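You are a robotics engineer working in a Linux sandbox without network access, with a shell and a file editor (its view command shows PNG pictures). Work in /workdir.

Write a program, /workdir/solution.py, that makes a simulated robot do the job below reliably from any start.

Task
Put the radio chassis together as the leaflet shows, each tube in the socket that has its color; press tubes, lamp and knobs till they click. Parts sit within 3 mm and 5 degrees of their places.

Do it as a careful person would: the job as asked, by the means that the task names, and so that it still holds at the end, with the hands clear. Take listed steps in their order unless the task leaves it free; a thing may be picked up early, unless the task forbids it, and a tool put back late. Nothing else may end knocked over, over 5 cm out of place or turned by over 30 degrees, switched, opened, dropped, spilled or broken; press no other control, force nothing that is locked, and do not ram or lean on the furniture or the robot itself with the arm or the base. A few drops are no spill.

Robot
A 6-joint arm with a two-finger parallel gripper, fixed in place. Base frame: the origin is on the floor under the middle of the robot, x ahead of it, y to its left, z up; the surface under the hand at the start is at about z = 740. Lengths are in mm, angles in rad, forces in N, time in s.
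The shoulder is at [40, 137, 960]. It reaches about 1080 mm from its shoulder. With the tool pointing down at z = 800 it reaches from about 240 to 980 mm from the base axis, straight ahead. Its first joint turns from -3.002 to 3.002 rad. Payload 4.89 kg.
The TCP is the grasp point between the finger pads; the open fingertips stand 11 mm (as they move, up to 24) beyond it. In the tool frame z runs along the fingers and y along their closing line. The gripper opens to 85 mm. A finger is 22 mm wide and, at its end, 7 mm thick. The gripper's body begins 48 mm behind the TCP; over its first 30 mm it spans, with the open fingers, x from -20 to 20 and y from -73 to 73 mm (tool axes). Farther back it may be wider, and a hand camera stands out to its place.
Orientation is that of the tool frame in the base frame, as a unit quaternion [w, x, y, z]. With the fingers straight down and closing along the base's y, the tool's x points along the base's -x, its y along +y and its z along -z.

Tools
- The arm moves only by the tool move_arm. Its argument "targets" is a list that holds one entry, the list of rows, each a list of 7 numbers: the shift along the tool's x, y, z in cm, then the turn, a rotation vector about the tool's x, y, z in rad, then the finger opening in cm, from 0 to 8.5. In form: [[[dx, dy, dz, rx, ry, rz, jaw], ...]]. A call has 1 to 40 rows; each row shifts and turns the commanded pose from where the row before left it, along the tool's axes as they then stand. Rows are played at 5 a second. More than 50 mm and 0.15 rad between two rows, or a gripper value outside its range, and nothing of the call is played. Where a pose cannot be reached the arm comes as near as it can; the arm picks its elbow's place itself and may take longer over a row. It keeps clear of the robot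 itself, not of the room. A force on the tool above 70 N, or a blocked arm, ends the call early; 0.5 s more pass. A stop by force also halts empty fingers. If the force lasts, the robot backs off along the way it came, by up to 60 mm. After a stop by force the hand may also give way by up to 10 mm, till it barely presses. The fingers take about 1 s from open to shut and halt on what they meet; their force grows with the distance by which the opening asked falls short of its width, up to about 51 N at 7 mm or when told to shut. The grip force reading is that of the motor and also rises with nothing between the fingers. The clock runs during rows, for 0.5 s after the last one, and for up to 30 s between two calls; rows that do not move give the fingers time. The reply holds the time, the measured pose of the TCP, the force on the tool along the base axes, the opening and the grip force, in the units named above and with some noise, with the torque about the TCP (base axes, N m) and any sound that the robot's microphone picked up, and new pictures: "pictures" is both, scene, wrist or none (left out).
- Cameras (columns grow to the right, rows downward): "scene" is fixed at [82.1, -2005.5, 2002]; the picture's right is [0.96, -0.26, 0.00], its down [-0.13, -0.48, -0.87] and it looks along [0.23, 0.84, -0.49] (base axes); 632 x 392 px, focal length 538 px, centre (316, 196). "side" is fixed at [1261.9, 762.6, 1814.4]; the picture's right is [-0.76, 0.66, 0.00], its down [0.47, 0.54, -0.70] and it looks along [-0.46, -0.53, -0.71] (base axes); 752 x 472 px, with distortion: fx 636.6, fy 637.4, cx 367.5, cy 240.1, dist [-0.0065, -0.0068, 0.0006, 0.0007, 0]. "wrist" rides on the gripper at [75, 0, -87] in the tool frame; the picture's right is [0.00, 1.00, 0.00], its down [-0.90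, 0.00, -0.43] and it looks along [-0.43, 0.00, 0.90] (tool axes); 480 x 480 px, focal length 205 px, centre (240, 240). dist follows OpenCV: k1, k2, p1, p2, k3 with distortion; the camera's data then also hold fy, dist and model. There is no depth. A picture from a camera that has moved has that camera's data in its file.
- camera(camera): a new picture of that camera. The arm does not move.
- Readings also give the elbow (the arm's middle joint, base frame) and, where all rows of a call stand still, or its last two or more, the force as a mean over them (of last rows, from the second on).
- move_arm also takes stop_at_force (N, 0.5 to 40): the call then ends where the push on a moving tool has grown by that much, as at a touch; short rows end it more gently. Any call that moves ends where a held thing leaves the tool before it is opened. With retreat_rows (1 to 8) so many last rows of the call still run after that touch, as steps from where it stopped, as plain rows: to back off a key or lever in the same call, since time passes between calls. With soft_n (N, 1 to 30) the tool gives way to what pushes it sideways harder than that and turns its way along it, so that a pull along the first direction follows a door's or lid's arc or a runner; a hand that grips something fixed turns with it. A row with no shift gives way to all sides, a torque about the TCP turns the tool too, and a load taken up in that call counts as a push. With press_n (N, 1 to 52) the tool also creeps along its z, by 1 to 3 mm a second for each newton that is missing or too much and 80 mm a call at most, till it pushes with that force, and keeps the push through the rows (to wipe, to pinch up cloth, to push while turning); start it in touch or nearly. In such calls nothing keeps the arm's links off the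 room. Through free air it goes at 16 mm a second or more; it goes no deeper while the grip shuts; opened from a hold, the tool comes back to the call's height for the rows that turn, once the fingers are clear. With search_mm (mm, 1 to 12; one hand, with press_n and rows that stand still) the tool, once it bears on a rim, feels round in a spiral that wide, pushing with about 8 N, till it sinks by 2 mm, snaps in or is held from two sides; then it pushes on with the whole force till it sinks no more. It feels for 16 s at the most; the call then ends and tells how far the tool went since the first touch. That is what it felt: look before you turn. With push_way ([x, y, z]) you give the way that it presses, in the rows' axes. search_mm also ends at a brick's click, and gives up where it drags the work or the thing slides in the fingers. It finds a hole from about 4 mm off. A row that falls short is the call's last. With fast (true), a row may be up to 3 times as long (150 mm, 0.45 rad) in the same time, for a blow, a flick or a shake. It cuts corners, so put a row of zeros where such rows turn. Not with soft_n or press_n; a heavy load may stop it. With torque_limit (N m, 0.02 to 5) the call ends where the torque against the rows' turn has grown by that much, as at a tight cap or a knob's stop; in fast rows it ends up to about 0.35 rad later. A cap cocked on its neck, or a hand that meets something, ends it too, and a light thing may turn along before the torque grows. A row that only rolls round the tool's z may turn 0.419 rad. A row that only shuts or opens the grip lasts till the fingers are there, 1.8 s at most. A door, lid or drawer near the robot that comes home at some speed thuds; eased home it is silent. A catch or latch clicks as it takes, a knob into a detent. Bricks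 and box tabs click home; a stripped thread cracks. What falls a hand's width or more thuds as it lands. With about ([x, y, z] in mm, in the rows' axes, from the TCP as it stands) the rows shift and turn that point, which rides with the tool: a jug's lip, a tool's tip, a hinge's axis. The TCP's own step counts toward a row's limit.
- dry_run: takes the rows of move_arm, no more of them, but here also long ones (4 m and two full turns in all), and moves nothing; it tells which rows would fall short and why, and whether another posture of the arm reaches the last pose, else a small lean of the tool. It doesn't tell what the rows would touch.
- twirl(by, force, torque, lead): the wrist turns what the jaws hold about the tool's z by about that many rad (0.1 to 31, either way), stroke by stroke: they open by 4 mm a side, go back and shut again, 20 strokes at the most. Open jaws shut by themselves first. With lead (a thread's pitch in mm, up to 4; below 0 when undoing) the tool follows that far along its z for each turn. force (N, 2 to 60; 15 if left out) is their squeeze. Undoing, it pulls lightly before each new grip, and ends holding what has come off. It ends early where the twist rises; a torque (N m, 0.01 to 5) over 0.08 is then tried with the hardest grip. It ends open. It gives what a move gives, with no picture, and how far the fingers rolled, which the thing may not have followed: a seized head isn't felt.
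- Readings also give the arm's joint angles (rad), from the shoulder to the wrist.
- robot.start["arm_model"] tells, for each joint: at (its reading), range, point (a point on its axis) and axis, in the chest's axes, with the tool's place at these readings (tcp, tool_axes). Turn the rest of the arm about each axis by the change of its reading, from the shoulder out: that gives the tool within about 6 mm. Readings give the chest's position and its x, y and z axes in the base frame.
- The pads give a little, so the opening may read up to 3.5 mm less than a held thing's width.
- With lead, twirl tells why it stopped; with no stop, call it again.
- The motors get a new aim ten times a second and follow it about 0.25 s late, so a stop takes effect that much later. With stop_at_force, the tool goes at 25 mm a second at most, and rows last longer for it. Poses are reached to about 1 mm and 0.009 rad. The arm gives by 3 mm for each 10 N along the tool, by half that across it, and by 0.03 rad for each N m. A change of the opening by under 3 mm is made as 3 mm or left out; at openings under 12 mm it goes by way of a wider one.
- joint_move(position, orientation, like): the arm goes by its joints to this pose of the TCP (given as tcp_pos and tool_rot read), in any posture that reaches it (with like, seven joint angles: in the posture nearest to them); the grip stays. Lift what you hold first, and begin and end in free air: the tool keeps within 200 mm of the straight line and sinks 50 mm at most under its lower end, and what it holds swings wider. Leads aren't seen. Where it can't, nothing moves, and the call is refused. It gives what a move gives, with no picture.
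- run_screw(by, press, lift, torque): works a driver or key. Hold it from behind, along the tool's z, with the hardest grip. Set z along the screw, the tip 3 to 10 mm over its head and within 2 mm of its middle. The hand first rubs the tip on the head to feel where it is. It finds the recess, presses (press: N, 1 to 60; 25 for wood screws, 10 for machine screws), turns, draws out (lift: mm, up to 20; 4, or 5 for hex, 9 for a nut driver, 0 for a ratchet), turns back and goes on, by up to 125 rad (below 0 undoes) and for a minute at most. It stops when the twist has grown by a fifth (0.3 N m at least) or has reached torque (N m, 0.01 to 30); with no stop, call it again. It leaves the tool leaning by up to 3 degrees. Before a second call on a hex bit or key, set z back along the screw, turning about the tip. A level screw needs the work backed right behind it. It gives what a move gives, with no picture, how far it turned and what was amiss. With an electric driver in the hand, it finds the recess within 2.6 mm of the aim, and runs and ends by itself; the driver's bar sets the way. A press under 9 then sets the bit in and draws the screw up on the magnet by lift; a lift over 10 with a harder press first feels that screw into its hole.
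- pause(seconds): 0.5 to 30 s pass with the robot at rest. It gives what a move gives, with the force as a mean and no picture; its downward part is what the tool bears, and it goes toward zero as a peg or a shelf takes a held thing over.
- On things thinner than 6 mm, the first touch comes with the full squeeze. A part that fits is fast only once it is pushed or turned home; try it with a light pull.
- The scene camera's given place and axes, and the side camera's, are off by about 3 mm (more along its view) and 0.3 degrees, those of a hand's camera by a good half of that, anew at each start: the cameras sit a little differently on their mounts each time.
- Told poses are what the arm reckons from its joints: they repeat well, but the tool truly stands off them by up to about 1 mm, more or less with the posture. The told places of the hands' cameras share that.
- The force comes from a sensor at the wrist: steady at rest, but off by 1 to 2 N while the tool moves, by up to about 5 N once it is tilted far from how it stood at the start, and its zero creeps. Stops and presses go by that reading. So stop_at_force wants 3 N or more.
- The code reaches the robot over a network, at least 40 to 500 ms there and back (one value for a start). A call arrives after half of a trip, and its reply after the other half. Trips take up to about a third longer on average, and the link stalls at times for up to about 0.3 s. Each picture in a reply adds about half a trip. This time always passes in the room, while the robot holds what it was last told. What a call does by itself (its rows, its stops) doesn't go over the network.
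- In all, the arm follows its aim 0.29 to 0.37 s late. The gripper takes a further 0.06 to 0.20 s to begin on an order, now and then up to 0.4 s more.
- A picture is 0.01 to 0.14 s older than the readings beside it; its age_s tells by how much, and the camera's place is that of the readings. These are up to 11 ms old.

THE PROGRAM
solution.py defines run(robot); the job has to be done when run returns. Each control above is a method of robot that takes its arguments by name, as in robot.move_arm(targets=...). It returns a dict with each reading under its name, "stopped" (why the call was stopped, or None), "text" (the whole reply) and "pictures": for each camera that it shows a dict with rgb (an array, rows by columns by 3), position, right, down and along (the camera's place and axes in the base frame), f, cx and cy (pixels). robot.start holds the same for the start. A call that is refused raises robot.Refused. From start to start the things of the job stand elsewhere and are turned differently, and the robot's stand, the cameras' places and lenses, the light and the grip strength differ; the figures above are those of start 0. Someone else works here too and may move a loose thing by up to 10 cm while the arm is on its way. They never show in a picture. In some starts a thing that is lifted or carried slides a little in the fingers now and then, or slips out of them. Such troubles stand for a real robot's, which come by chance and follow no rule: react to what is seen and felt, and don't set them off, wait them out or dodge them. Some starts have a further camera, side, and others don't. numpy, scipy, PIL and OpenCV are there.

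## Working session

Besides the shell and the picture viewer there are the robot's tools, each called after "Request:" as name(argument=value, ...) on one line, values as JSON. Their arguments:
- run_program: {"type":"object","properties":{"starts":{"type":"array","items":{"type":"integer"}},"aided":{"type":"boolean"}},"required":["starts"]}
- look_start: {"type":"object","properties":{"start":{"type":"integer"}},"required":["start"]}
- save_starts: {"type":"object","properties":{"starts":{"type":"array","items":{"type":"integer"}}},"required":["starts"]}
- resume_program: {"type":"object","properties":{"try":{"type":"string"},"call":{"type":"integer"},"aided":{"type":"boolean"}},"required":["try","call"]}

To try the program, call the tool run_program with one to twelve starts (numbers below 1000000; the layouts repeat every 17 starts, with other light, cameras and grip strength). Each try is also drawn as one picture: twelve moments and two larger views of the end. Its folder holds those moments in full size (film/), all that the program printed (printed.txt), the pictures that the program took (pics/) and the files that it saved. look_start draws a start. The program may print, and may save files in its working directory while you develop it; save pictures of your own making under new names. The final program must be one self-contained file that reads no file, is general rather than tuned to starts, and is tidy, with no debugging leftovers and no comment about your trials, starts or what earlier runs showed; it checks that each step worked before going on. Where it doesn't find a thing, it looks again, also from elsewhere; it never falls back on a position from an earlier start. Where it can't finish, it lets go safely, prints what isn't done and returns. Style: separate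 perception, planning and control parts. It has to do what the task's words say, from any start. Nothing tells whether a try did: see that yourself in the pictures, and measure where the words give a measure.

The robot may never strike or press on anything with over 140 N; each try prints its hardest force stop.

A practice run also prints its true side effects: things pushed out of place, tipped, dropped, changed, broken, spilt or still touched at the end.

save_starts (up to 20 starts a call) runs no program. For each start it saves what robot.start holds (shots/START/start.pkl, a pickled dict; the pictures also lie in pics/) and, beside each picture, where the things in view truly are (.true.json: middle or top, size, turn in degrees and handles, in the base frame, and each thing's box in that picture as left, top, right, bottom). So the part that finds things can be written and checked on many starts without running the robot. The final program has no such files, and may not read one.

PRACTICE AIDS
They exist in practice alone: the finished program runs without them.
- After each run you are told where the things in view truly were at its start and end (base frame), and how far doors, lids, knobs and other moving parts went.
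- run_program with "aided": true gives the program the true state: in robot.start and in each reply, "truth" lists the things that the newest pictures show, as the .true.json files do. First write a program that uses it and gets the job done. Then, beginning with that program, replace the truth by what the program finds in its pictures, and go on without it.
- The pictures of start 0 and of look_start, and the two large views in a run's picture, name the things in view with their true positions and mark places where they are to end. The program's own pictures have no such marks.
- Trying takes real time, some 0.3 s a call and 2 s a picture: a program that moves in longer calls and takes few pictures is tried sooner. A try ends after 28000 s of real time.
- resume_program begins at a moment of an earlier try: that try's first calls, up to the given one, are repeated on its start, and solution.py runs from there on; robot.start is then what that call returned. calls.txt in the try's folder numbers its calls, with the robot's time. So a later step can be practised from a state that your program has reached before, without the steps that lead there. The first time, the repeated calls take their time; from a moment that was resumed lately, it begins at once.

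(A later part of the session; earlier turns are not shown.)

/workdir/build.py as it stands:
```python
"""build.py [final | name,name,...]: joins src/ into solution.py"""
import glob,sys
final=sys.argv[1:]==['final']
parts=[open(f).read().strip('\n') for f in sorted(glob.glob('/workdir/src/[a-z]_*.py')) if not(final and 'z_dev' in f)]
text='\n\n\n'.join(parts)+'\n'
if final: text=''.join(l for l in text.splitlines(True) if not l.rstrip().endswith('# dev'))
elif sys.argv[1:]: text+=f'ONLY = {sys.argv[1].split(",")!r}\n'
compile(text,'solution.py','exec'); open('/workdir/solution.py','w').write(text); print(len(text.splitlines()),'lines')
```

```bash
cd /workdir && ls && ls runs | tail -30 && wc -l src/*.py && python build.py && wc -l solution.py
```

```text
build.py
dev
m0.png
m1.png
m2.png
pics
runs
shots
solution.py
src
start0
summ.py
v.png
v2.png
007_start20
007_start5
008_start102
009_start103
009_start104
009_start106
009_start107
009_start108
009_start109
009_start110
009_start122
010_start111
010_start112
010_start113
010_start114
010_start115
010_start116
010_start117
010_start118
011_start102
012_start205
012_start207
012_start209
012_start212
012_start213
012_start218
013_start207
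013_start209
013_start212
013_start213
  287 src/a_geometry.py
  264 src/b_models.py
  531 src/c_perception.py
  310 src/d_planning.py
  403 src/e_control.py
   44 src/z_dev.py
 1839 total
1839 lines
1839 solution.py
```

```bash
cd /workdir && cat src/a_geometry.py src/b_models.py
```

```text
"""Puts the radio chassis together as its leaflet shows.

The file has five sections: geometry, the models of the kit and the hand, perception, planning and
control. Poses are 4 x 4 matrices in the base frame; lengths are in mm and angles in rad.
"""
from contextlib import suppress
from dataclasses import dataclass, field, replace
from functools import lru_cache
from itertools import cycle, product

import cv2
import numpy as np
from scipy import ndimage
from scipy.spatial import cKDTree
from scipy.spatial.transform import Rotation

# ======================================================================================
# Geometry
# ======================================================================================

UP = np.array([0.0, 0.0, 1.0])
X, Y, Z = np.eye(3)


def frame(rotation=np.eye(3), origin=(0.0, 0.0, 0.0)):
    """Poses from rotations and origins; leading axes are broadcast."""
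    rotation, origin = np.asarray(rotation, float), np.asarray(origin, float)
    pose = np.zeros(np.broadcast_shapes(rotation.shape[:-2], origin.shape[:-1]) + (4, 4))
    pose[..., :3, :3], pose[..., :3, 3], pose[..., 3, 3] = rotation, origin, 1.0
    return pose


def shift(x=0.0, y=0.0, z=0.0):
    return frame(origin=np.stack(np.broadcast_arrays(x, y, z), -1))


def turn(vector):
    """Poses that turn by these rotation vectors."""
    vector = np.asarray(vector, float)
    return frame(Rotation.from_rotvec(vector.reshape(-1, 3)).as_matrix().reshape(vector.shape + (3,)))


def about(axis, angle):
    return turn(np.multiply.outer(angle, axis))


def rotation_vector(pose):
    rotation = pose[..., :3, :3]
    return Rotation.from_matrix(rotation.reshape(-1, 3, 3)).as_rotvec().reshape(rotation.shape[:-1])


def inverse(pose):
    back = np.swapaxes(pose[..., :3, :3], -1, -2)
    return frame(back, -(back @ pose[..., :3, 3:])[..., 0])


def rotate(pose, vectors):
    return vectors @ np.swapaxes(pose[..., :3, :3], -1, -2)


def apply(pose, points):
    points = np.asarray(points, float)
    return rotate(pose, points) + (pose[..., :3, 3] if points.ndim == 1 else pose[..., None, :3, 3])


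def moved(pose, offset):
    """The pose shifted along the base axes."""
    return frame(origin=offset) @ pose


def turned(pose, vector, pivot):
    """The pose turned by a rotation vector about a point, both in the base frame."""
    return frame(origin=pivot) @ turn(vector) @ frame(origin=-np.asarray(pivot)) @ pose


def length(vectors):
    return np.linalg.norm(vectors, axis=-1)


def unit(vectors):
    return vectors / np.maximum(length(vectors), 1e-9)[..., None]


def dot(a, b):
    return (a * b).sum(-1)


def angle_between(a, b):
    return np.arctan2(length(np.cross(a, b)), dot(a, b))


def spread(low, high, step):
    """The middles of equal pieces of an interval, about a step long."""
    count = max(1, round((high - low) / step))
    return low + (np.arange(count) + 0.5) * (high - low) / count


def circle(radius, step):
    angles = spread(0, 2 * np.pi, min(step / max(radius, 1e-6), np.pi / 5))
    return np.stack([np.cos(angles), np.sin(angles), 0 * angles], 1)


def slab(start, step, low, high):
    """The range of t within 0..1 for which start + t * step lies between low and high on all axes."""
    step = np.where(np.abs(step) < 1e-9, 1e-9, step)
    first, second = (low - start) / step, (high - start) / step
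    return (np.maximum(np.minimum(first, second).max(-1), 0.0),
            np.minimum(np.maximum(first, second).min(-1), 1.0))


class Box:
    """A box along the axes of its frame; `cavity` is a box that is cut out of it."""

    def __init__(self, low, high, colour, cavity=None, at=np.eye(4)):
        self.low, self.high = np.minimum(low, high).astype(float), np.maximum(low, high).astype(float)
        self.colour, self.cavity, self.at, self.back = colour, cavity, at, inverse(at)

    def holds(self, points, margin=0.0):
        return np.all((points > self.low - margin) & (points < self.high + margin), -1)

    def blocks(self, start, step, skin):
        enter, leave = slab(start, step, self.low + skin, self.high - skin)
        hit = enter < leave
        if self.cavity:
            hit &= ~(self.cavity.holds(start + enter[:, None] * step, skin)
                     & self.cavity.holds(start + leave[:, None] * step, skin))
        return hit

    def hollowed(self, sample, step, sign):
        """Samples of this box less its cavity, together with those of the cavity's walls."""
        points, vectors = sample(self, step)
        if not self.cavity:
            return points, vectors
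        walls = Box(np.maximum(self.low, self.cavity.low), np.minimum(self.high, self.cavity.high), None)
        inner, inner_vectors = sample(walls, step)
        keep, inner_keep = ~self.cavity.holds(points, -0.01), ~self.cavity.holds(inner, -0.01)
        return (np.vstack([points[keep], inner[inner_keep]]),
                np.vstack([vectors[keep], sign * inner_vectors[inner_keep]]))

    def lattice(self, step, fixed):
        """Points spread over the box, with the coordinates in `fixed` set to the values given."""
        ranges = [[fixed[k]] if k in fixed else spread(self.low[k], self.high[k], step) for k in range(3)]
        return np.stack(np.meshgrid(*ranges), -1).reshape(-1, 3)

    def plain_faces(self, step):
        faces = [(self.lattice(step, {k: side[k]}), sign * np.eye(3)[k])
                 for k in range(3) for sign, side in ((-1, self.low), (1, self.high))]
        return np.vstack([p for p, _ in faces]), np.vstack([0 * p + n for p, n in faces])

    def plain_edges(self, step):
        steps = np.clip((self.high - self.low) / 3, 1.5, step)
        lines = [(self.lattice(steps[k], {(k + 1) % 3: a[(k + 1) % 3], (k + 2) % 3: b[(k + 2) % 3]}), np.eye(3)[k])
                 for k in range(3) for a, b in product((self.low, self.high), repeat=2)]
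        return np.vstack([p for p, _ in lines]), np.vstack([0 * p + t for p, t in lines])

    def faces(self, step):
        return self.hollowed(Box.plain_faces, step, -1)

    def edges(self, step):
        return self.hollowed(Box.plain_edges, step, 1)

    def sections(self, step):
        return np.zeros((0, 8))

    def creases(self, step):
        return np.zeros((0, 4, 3))


class Cone:
    """A cone stump round the z axis of its frame.

    `rims` tells which of its ends show as edges; `next_slope` is that of a cone that carries on
    smoothly from its upper end.
    """

    def __init__(self, heights, radii, colour, bore=0.0, at=np.eye(4), rims=(True, True), next_slope=None):
        self.heights, self.radii = np.array(heights, float), np.array(radii, float) * np.ones(2)
        self.colour, self.bore, self.at, self.back, self.rims = colour, bore, at, inverse(at), rims
        self.next_slope = next_slope
        self.slope = (self.radii[1] - self.radii[0]) / (self.heights[1] - self.heights[0])

    def radius(self, z):
        return self.radii[0] + self.slope * (z - self.heights[0])

    def blocks(self, start, step, skin):
        enter, leave = slab(start[:, 2:], step[:, 2:], self.heights[0] + skin / 4, self.heights[1] - skin / 4)
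        radius, growth = self.radius(start[:, 2]) - skin, self.slope * step[:, 2]
        start, step = start[:, :2], step[:, :2]
        curvature = np.maximum(dot(step, step) - growth ** 2, 1e-9)
        nearest = np.clip((radius * growth - dot(start, step)) / curvature, enter, leave)
        t = np.stack([enter, nearest, leave])
        distance = length(start + t[..., None] * step)
        hit = (enter < leave) & np.any(distance < radius + t * growth, 0)
        return hit & (distance.max(0) > self.bore + skin) if self.bore else hit

    def faces(self, step):
        rings = [(z, self.radius(z), 1, -self.slope) for z in spread(*self.heights, step / np.hypot(1, self.slope))]
        rings += [(z, self.bore, -1, 0) for z in spread(*self.heights, step) if self.bore]
        rings += [(z, r, 0, sign) for z, outer, sign in zip(self.heights, self.radii, (-1, 1))
                  for r in spread(self.bore, outer, step)]
        return (np.vstack([r * circle(r, step) + z * Z for z, r, _, _ in rings]),
                unit(np.vstack([out * circle(r, step) + up * Z for _, r, out, up in rings])))

    def edges(self, step):
        rings = [(z, r) for z, outer, shown in zip(self.heights, self.radii, self.rims) if shown
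                 for r in (outer, self.bore) if r]
        none = [np.zeros((0, 3))]
        return (np.vstack(none + [r * circle(r, step) + z * Z for z, r in rings]),
                np.vstack(none + [np.cross(Z, circle(r, step)) for _, r in rings]))

    def sections(self, step):
        """Cuts across the axis as rows of middle, axis, radius and slope; they give the outline."""
        heights = spread(*self.heights, step) if np.ptp(self.heights) > 2.2 else []
        rows = [[*apply(self.at, z * Z), *self.at[:3, 2], self.radius(z), self.slope] for z in heights]
        return np.reshape(rows, (-1, 8))

    def creases(self, step):
        """Points, tangents and both normals along a smooth upper end, which shows only as an outline."""
        if self.rims[1] or self.next_slope is None:
            return np.zeros((0, 4, 3))
        out = circle(self.radii[1], step)
        vectors = [rotate(self.at, v) for v in (np.cross(Z, out), out - self.slope * Z, out - self.next_slope * Z)]
        return np.stack([apply(self.at, self.radii[1] * out + self.heights[1] * Z), *vectors], 1)


def lathe(*profile):
    """Cones from a start (z, r) and further points (z, r, colour, whether an edge shows there)."""
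    pairs = list(zip(profile, profile[1:]))
    slopes = [(b[1] - a[1]) / (b[0] - a[0]) for a, b in pairs[1:]] + [-1e6]
    return [Cone((a[0], b[0]), (a[1], b[1]), b[2], rims=(a is profile[0], b[3]), next_slope=slope)
            for (a, b), slope in zip(pairs, slopes)]


class Shape:
    """Solids that form one body, with points sampled on its faces and on its edges.

    `rounding` is the radius of the edges, for a body that is a plain box.
    """

    def __init__(self, solids, step=4.0, rounding=0.0):
        self.solids, self.rounding = solids, rounding
        points, normals, colours = self.sample(lambda solid: solid.faces(step))
        free = ~self.blocks(points + 0.1 * normals, 0.01 * normals, 0.0)
        self.points, self.normals, self.colours = points[free], normals[free], colours[free]
        points, tangents, _ = self.sample(lambda solid: solid.edges(step))
        free = ~self.blocks(points, 0.01 * tangents, 0.3)
        self.edge_points, self.edge_tangents = points[free], tangents[free]
        self.sections = np.vstack([solid.sections(step) for solid in solids])
        self.creases = np.vstack([solid.creases(step) for solid in solids])
        self.cloud = np.vstack([self.points, self.edge_points])
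        self.middle = (self.cloud.min(0) + self.cloud.max(0)) / 2
        self.radius = length(self.cloud - self.middle).max()

    def sample(self, method):
        samples = [(solid, *method(solid)) for solid in self.solids]
        return (np.vstack([apply(s.at, p) for s, p, _ in samples]),
                np.vstack([rotate(s.at, v) for s, _, v in samples]),
                np.concatenate([np.full(len(p), s.colour) for s, p, _ in samples]))

    def blocks(self, start, step, skin=0.2):
        """Which of the segments from start to start + step pass deeper than `skin` through the body."""
        hit = np.zeros(len(start), bool)
        for solid in self.solids:
            hit |= solid.blocks(apply(solid.back, start), rotate(solid.back, step), skin)
        return hit

    def rounded_edges(self, eye):
        """The edge points, with those on the outline moved to where the rounding is grazed."""
        diagonal = unit(np.sign(self.edge_points - self.middle) * (1 - np.abs(self.edge_tangents)))
        grazed = unit(np.cross(self.edge_tangents, eye - self.edge_points))
        lean = dot(grazed, diagonal)[:, None]
        return self.edge_points + self.rounding * (np.abs(lean) > 0.7) * (np.sign(lean) * grazed - diagonal)

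    def outline(self, eye):
        """Points and tangents of the edges and of the outline seen from `eye` (own frame)."""
        middle, axis, radius, slope = np.split(self.sections, [3, 6, 7], 1)
        along = dot(eye - middle, axis)[:, None]
        across = eye - middle - along * axis
        cosine = (radius + slope * along) / np.maximum(length(across), 1e-6)[:, None]
        seen = np.abs(cosine[:, 0]) < 1
        sine = np.sqrt(np.maximum(1 - cosine ** 2, 0))
        sides = [cosine * unit(across) + sign * sine * np.cross(axis, unit(across)) for sign in (-1, 1)]
        creases = self.creases[dot(self.creases[:, 2:], eye - self.creases[:, :1]).prod(1) < 0]
        return (np.vstack([self.rounded_edges(eye), creases[:, 0]] + [(middle + radius * side)[seen] for side in sides]),
                np.vstack([self.edge_tangents, creases[:, 1]] + [unit(axis + slope * side)[seen] for side in sides]))


# ======================================================================================
# Models of the kit and of the hand
# ======================================================================================
# A part's frame has z up and x to the back as the part sits on the chassis, and its origin in the
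# middle of its foot. The chassis has x to its back, y to its left and its origin on the table.

DECK, DIAL_BLOCK = 40.0, 18.0
SOCKETS = {'green': (4, -120), 'red': (4, 0), 'gold': (4, 120), 'black': (62, -16), 'white': (62, 120)}
CAPACITOR_RING, LAMP_RING = (62, 52), (-56, -10)
CAN_FRAMES = (4, -60), (4, 60)
SHAFTS = (-63, -114), (-63, -52), (-63, 26)
SPEAKER_SLOTS = (-72.2, 100.05)


# log(red / green), log(blue / green) and log(brightness) of the materials, less those of the table.
# SHADE is added to these on a face that gets only reflected light.
GREY, SHADE = np.array([0.11, 0.19]), np.array([0.02, -0.17, -0.55])
COLOURS = {
    'wood': (0.33, -0.15, 0.0), 'dark wood': (0.38, -0.13, -0.25), 'steel': (0.14, 0.01, -0.1),
    'aluminium': (0.11, 0.16, 0.3), 'rim': (0.11, 0.14, 0.3), 'brass': (0.33, -0.55, -0.4),
    'copper': (0.68, -0.6, -0.6), 'iron': (0.13, 0.15, -1.15), 'bakelite': (0.42, -0.06, -1.05),
    'getter': (0.09, 0.2, -0.45), 'red': (1.08, -0.1, -0.7), 'green': (-0.45, -0.27, -0.65),
    'gold': (0.34, -0.66, -0.3), 'white': (0.11, 0.19, 0.35), 'black': (0.13, 0.15, -1.05),
    'blue': (-0.23, 0.69, -0.9), 'amber': (0.54, -0.72, -0.1), 'gasket': (0.15, 0.15, -0.05),
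    'paper': (0.15, 0.21, -0.95), 'board': (0.37, -0.04, -0.3), 'ivory': (0.16, 0.0, 0.5),
    'scale': (0.42, -0.55, 0.05), 'hole': (0.2, 0.0, -0.8)}


def slots(x, y, z, height, colour):
    """The two upright channels that hold the speaker's panel."""
    return [Box((-6.3, s * 35.75, 0), (6.3, s * 44.95, height), colour, at=shift(x, y, z),
                cavity=Box((-3.4, 0, -5), (3.4, s * 41.8, height + 5), None)) for s in (-1, 1)]


def chassis_shape():
    def ring(place, radius, bore, height, colour):
        return Cone((0, height), radius, colour, bore, shift(*place, DECK))

    solids = [Box((-88.8, -147.4, 0), (88.8, 151, DECK), 'steel'),
              Box((40.3, -137, DECK), (83.5, -72, DECK + 38.6), 'iron'),
              Box((47, -124, DECK + 38.6), (77, -85, DECK + 50), 'iron'),
              ring(CAPACITOR_RING, 14.5, 10.85, 11, 'blue'), ring(LAMP_RING, 8, 4.9, 7, 'brass')]
    solids += [ring(place, 17.5, 13.75, 10.2, colour) for colour, place in SOCKETS.items()]
    solids += [Box((-17.7, -17.7, 0), (17.7, 17.7, 8), 'bakelite', at=shift(*place, DECK),
                   cavity=Box((-14.87, -14.87, -5), (14.87, 14.87, 15), None)) for place in CAN_FRAMES]
    for place in SHAFTS:
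        at = shift(*place, DECK)
        solids += [Cone((0, 31.2), 4.8, 'brass', at=at, rims=(True, False)), Cone((31.2, 33), 11, 'brass', at=at),
                   Cone((33, 49.2), 3, 'steel', at=at, rims=(True, False)),
                   Cone((49.2, 51), (3, 1.5), 'steel', at=at, rims=(False, False))]
    return Shape(solids + slots(*SPEAKER_SLOTS, DECK, 31.4, 'steel'))


def tube_tray_shape():
    solids = [Box((-100.5, -110, 0), (100.5, 110, 6), 'wood'), Box((-80, -14, 6), (-52, 14, 12.8), 'dark wood')]
    solids += [Box((x - 22, -100, 6), (x + 22, 100, 14), 'dark wood') for x in (9, 79)]
    return Shape(solids + [Cone((13, 14.1), 14.4, 'dark wood', at=shift(x, y), rims=(False, True))
                           for x, y in product((9, 79), (-78, 0, 78))], 2.5)


def parts_tray_shape():
    return Shape([Box((-105, -115, 0), (105, 115, 6), 'wood')] + slots(62.5, 58, 6, 28, 'dark wood'), 2.5)


def tube_shape(colour, height, radius, belly, neck):
    rise = height - neck[0]
    return Shape(lathe((0, 11.7), (3.3, 12.5, 'bakelite', True), (7.2, 12.5, 'brass', True),
                       (21.2, 12.4, 'bakelite', True), (belly[0], radius, colour, False),
                       (belly[1], radius, colour, False), (*neck, colour, True),
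                       *[(neck[0] + rise * np.sin(a), 12.2 * np.cos(a), 'getter', False) for a in (0.45, 0.9, 1.3)]))


def capacitor_shape():
    return Shape(lathe((0, 9.5), (1, 10.4, 'aluminium', False), (11.6, 10.4, 'aluminium', True), (61, 10.4, 'blue', True),
                       (63.5, 10.4, 'aluminium', False), (65.5, 9.2, 'aluminium', True)), 3)


def lamp_shape():
    return Shape(lathe((0, 4.1), (10.8, 4.6, 'brass', True), (15.6, 6.8, 'amber', False),
                       (25, 6.8, 'amber', False), (29.5, 4.7, 'amber', True)), 2)


def shield_shape():
    return Shape([Cone((0, 1), 20.55, 'rim', 18.05, rims=(True, False)),
                  Cone((1, 57), 20.55, 'mirror', 18.05, rims=(False, False)),
                  Cone((57, 58), 20.55, 'rim', 18.05, rims=(False, True))])


def knob_shape(radius, cap):
    return Shape(lathe((0, radius), (15.2, radius, 'bakelite', False), (17, radius - 1.7, 'bakelite', False))
                 + [Cone((15.5, 17.6), cap, 'brass', rims=(False, True))], 3)


def can_shape():
    return Shape([Box((-13.3, -13.3, 0.6), (13.3, 13.3, 59.2), 'copper'),
                  Cone((58.5, 60.4), 3.8, 'hole', rims=(False, True))], 3.5, 2.2)


def speaker_shape():
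    at, face = shift(z=37) @ about(Y, np.pi / 2), (True, False)
    return Shape([Box((-2.4, -40.75, 0), (2.4, 40.75, 84), 'board'), Cone((-2.6, -1), 33, 'gasket', 29, at, face),
                  Cone((-2.6, -1), 29, 'paper', 7.3, at, (False, False)), Cone((-2.6, -1), 7.3, 'gasket', 0, at, face),
                  Cone((2.4, 16.7), (31, 13.6), 'steel', at=at), Cone((16.7, 28.3), 12.2, 'iron', at=at)])


def dial_shape():
    return Shape([Box((-25, -88, 0), (25, 88, 5), 'ivory'), Box((7, -83, 4), (21, 83, 5.2), 'scale')]
                 + [Cone((4, 5.2), 3.6, 'hole', at=shift(-5, y), rims=(False, True)) for y in (-70, -8, 70)])


def finger_reach(opening):
    """How far the fingertips stand beyond the TCP."""
    return np.sqrt(57.15 ** 2 - (opening / 2 - 4.9) ** 2) - 32.6


@lru_cache(None)
def hand_boxes(opening):
    """The gripper as boxes in the tool frame."""
    tip, inner = finger_reach(opening), opening / 2
    finger = [(11, inner, inner + 8, tip - 37.5, tip), (9, inner + 5, inner + 14, tip - 37.5, tip - 13),
              (19.5, inner + 1, inner + 15, tip - 66, tip - 38), (14, inner + 8, inner + 25, tip - 50, tip - 35),
              (14, inner + 8, inner + 32, -95, tip - 44)]
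    boxes = [Box((-x, s * y0, z0), (x, s * y1, z1), None) for x, y0, y1, z0, z1 in finger for s in (-1, 1)]
    return boxes + [Box((-20, -max(inner + 8, 40), -100), (20, max(inner + 8, 40), -48), None),
                    Box((-38, -42, -145), (38, 42, -84), None)]


ATTACHMENTS = [Box((38, -17, -122), (100, 17, -78), None), Box((-59, -24, -119), (-38, 24, -79), None)]
DOWN = frame(np.diag([-1.0, 1.0, -1.0]))
FULL_OPENING = 85


@dataclass(eq=False)
class Grasp:
    """A pose of the tool in a part's frame, the width that the fingers meet, and its drawbacks as a cost."""
    tool: np.ndarray
    width: float
    cost: float


def grasps(width, spots, leans, depths, offsets=(0,), cost=0.0):
    """Grasps that close along the y axes of `spots`, lean about them, and reach `depths` beyond them."""
    return [Grasp(spot @ about(Y, np.radians(lean)) @ DOWN @ shift(offset, 0, depth - finger_reach(width)), width,
                  cost + 0.1 * rank + (lean / (45 if lean > 0 else 38)) ** 2 + 0.5 * (1 - depth / max(depths)) + 0.06 * abs(offset))
            for (rank, spot), lean, depth, offset in product(enumerate(spots), leans, depths, offsets)]


@dataclass(eq=False)
class Thing:
    """Something on the table.

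    `colour` is the material that marks it out, `rests` are the ways in which it can stand or lie,
    and `symmetry` tells in how many turns about its z axis it is the same (0 if it is round).
    """
    name: str
    shape: Shape
    colour: str
    rests: list
    symmetry: int = 1
    grasps: list = field(default_factory=list)
    pose: np.ndarray = None
    lost_at: np.ndarray = None
    failures: int = 0

    @property
    def middle(self):
        return apply(self.pose, self.shape.middle)

    def lose(self):
        """Forgets the pose, but not the place where the thing was last."""
        if self.pose is not None:
            self.lost_at, self.pose = self.middle, None

    def spun_like(self, pose, model):
        """`pose`, turned about its own z axis as near to `model` as the thing's symmetry allows."""
        between = inverse(pose) @ model
        angle = np.arctan2(between[1, 0] - between[0, 1], between[0, 0] + between[1, 1])
        if self.symmetry:
            angle = round(angle * self.symmetry / (2 * np.pi)) * 2 * np.pi / self.symmetry
        return pose @ about(Z, angle)


@dataclass(eq=False)
class Seat:
    """Where a part belongs: its foot in the chassis frame, and how far it slides in from above.

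    `nudges` are the offsets along the chassis with which it is tried in turn. They are for a part
    that would swing in the fingers if the hand felt round for the hole.
    """
    name: str
    place: tuple
    depth: float
    clicks: bool = False
    nudges: tuple = (0, 0, 0)
    part: Thing = None


def tilts(*degrees):
    return list(about(Y, np.radians(degrees)))


def kit():
    """The loose parts, the easiest to tell first."""
    leans = (0, 15, -15, 30, -30, 45, -45, 60, -60, 75, -75, 90, -90, 105, -105, 120, 135, 150)
    crosswise = (60, 75, -75, 90, -90, 105, -105, 120)
    quarter = about(Z, np.pi / 2)
    both = np.eye(4), about(Z, np.pi)

    def tube(colour, height, radius, belly, neck):
        return Thing(colour + ' tube', tube_shape(colour, height, radius, belly, neck), colour, tilts(0, 89), 0,
                     grasps(2 * radius, [shift(z=np.mean(belly))], leans, (4, 7, 11, 16), (0, 4, -4))
                     + grasps(25, [shift(z=12)], crosswise, (4, 8), cost=4))

    def knob(name, radius, cap):
        return Thing(name, knob_shape(radius, cap), 'bakelite', tilts(0, 90, 20, 180), 0,
                     grasps(2 * radius, [shift(z=9)], leans, (2, 4, 6.5)))

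    def can():
        return Thing('coil can', can_shape(), 'copper', tilts(0, 90), 4,
                     grasps(28, [shift(z=44), shift(z=50)], leans, (4, 7, 11, 14))
                     + grasps(28, [shift(z=z) for z in (33, 22, 12)], crosswise, (4, 9), cost=1))

    def shield():
        return Thing('shield', shield_shape(), 'rim', tilts(0, 90, 12), 0,
                     grasps(40, [shift(z=47)], leans, (6, 12)) + grasps(40, [shift(z=29), shift(z=12)], crosswise, (6,), cost=1))

    dial = grasps(50, [shift(y=y, z=2.5) @ quarter @ side for y in (0, 15, -15, 30, -30) for side in both],
                  (0, 15, -15), (-0.6, 0.8, 4, 7))
    speaker = (grasps(4.8, [shift(z=77) @ quarter @ side for side in both], (0,), (6.5,))
               + grasps(4.8, [shift(y=30 * s, z=75) @ about(X, -s * angle) @ quarter @ side
                              for angle, s, side in product((0.5, 0.8, 1.05, 1.3), (-1, 1), both)], (0,), (6,), cost=3)
               + grasps(81.5, [shift(z=z) @ side for z in (56, 64, 48) for side in both],
                        (0, 30, -30, 50, -50, 60, -60, 70, -70, 80, -80, 105, -105), (6, 10), cost=1.5)
               + [grasp for side, s in zip(both, (1, -1))
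                  for grasp in grasps(24.4, [shift(25.5, 0, 37) @ side], (45 * s, 60 * s), (1,), cost=8)])
    on_side = list(about(Y, np.pi / 2) @ about(Z, np.radians([42, -42])))
    return [Thing('dial plate', dial_shape(), 'ivory', tilts(0), 1, dial),
            Thing('speaker', speaker_shape(), 'board', tilts(0, 44, 90, 127, -90) + on_side, 1, speaker), can(), can(),
            Thing('capacitor', capacitor_shape(), 'blue', tilts(0, 90), 0,
                  grasps(21, [shift(z=50)], leans, (4, 7, 11, 14), (0, 4, -4))
                  + grasps(21, [shift(z=33), shift(z=16)], crosswise, (4, 7), cost=1)),
            tube('red', 78, 14.5, (41.6, 56), (65.9, 11.6)), tube('green', 66.4, 13.2, (36, 43.5), (53.7, 12)),
            tube('gold', 78, 14.5, (41.6, 56), (65.9, 11.6)), tube('white', 86, 17.6, (44, 63), (74, 11.7)),
            tube('black', 90, 18.9, (46.5, 66.8), (78, 11.9)),
            Thing('lamp', lamp_shape(), 'amber', tilts(0, 90), 0,
                  grasps(13.6, [shift(z=20)], leans, (2, 3.5, 5, 7), (0, 5, -5, 8, -8))
                  + grasps(30, [shift(z=15) @ about(X, np.pi / 2) @ side for side in both], (0,), (3, 4.5),
                           (0, 4, -4, 8, -8), cost=5)),
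            knob('large knob', 15.9, 8.15), knob('small knob', 12.4, 6.25), knob('small knob', 12.4, 6.25), shield(), shield()]


def leaflet():
    """The leaflet's steps, each a list of the seats that it fills."""
    return [[Seat('capacitor', (*CAPACITOR_RING, DECK + 0.5), 10.5)]
            + [Seat('coil can', (*place, DECK), 8) for place in CAN_FRAMES],
            [Seat(colour + ' tube', (*place, DECK + 2), 8.2, True) for colour, place in SOCKETS.items()],
            [Seat('shield', (*SOCKETS[colour], DECK), 80) for colour in ('red', 'gold')],
            [Seat('lamp', (*LAMP_RING, DECK + 1), 6, True),
             Seat('speaker', (*SPEAKER_SLOTS, DECK), 31.4, nudges=(0, 1.6, -1.6, 3.2, -3.2))],
            [Seat('dial plate', (-58, -44, DECK + 33), 18)],
            [Seat(name, (*place, DECK + 41.8), 9.3, True)
             for name, place in zip(('small knob', 'large knob', 'small knob'), SHAFTS)]]
```

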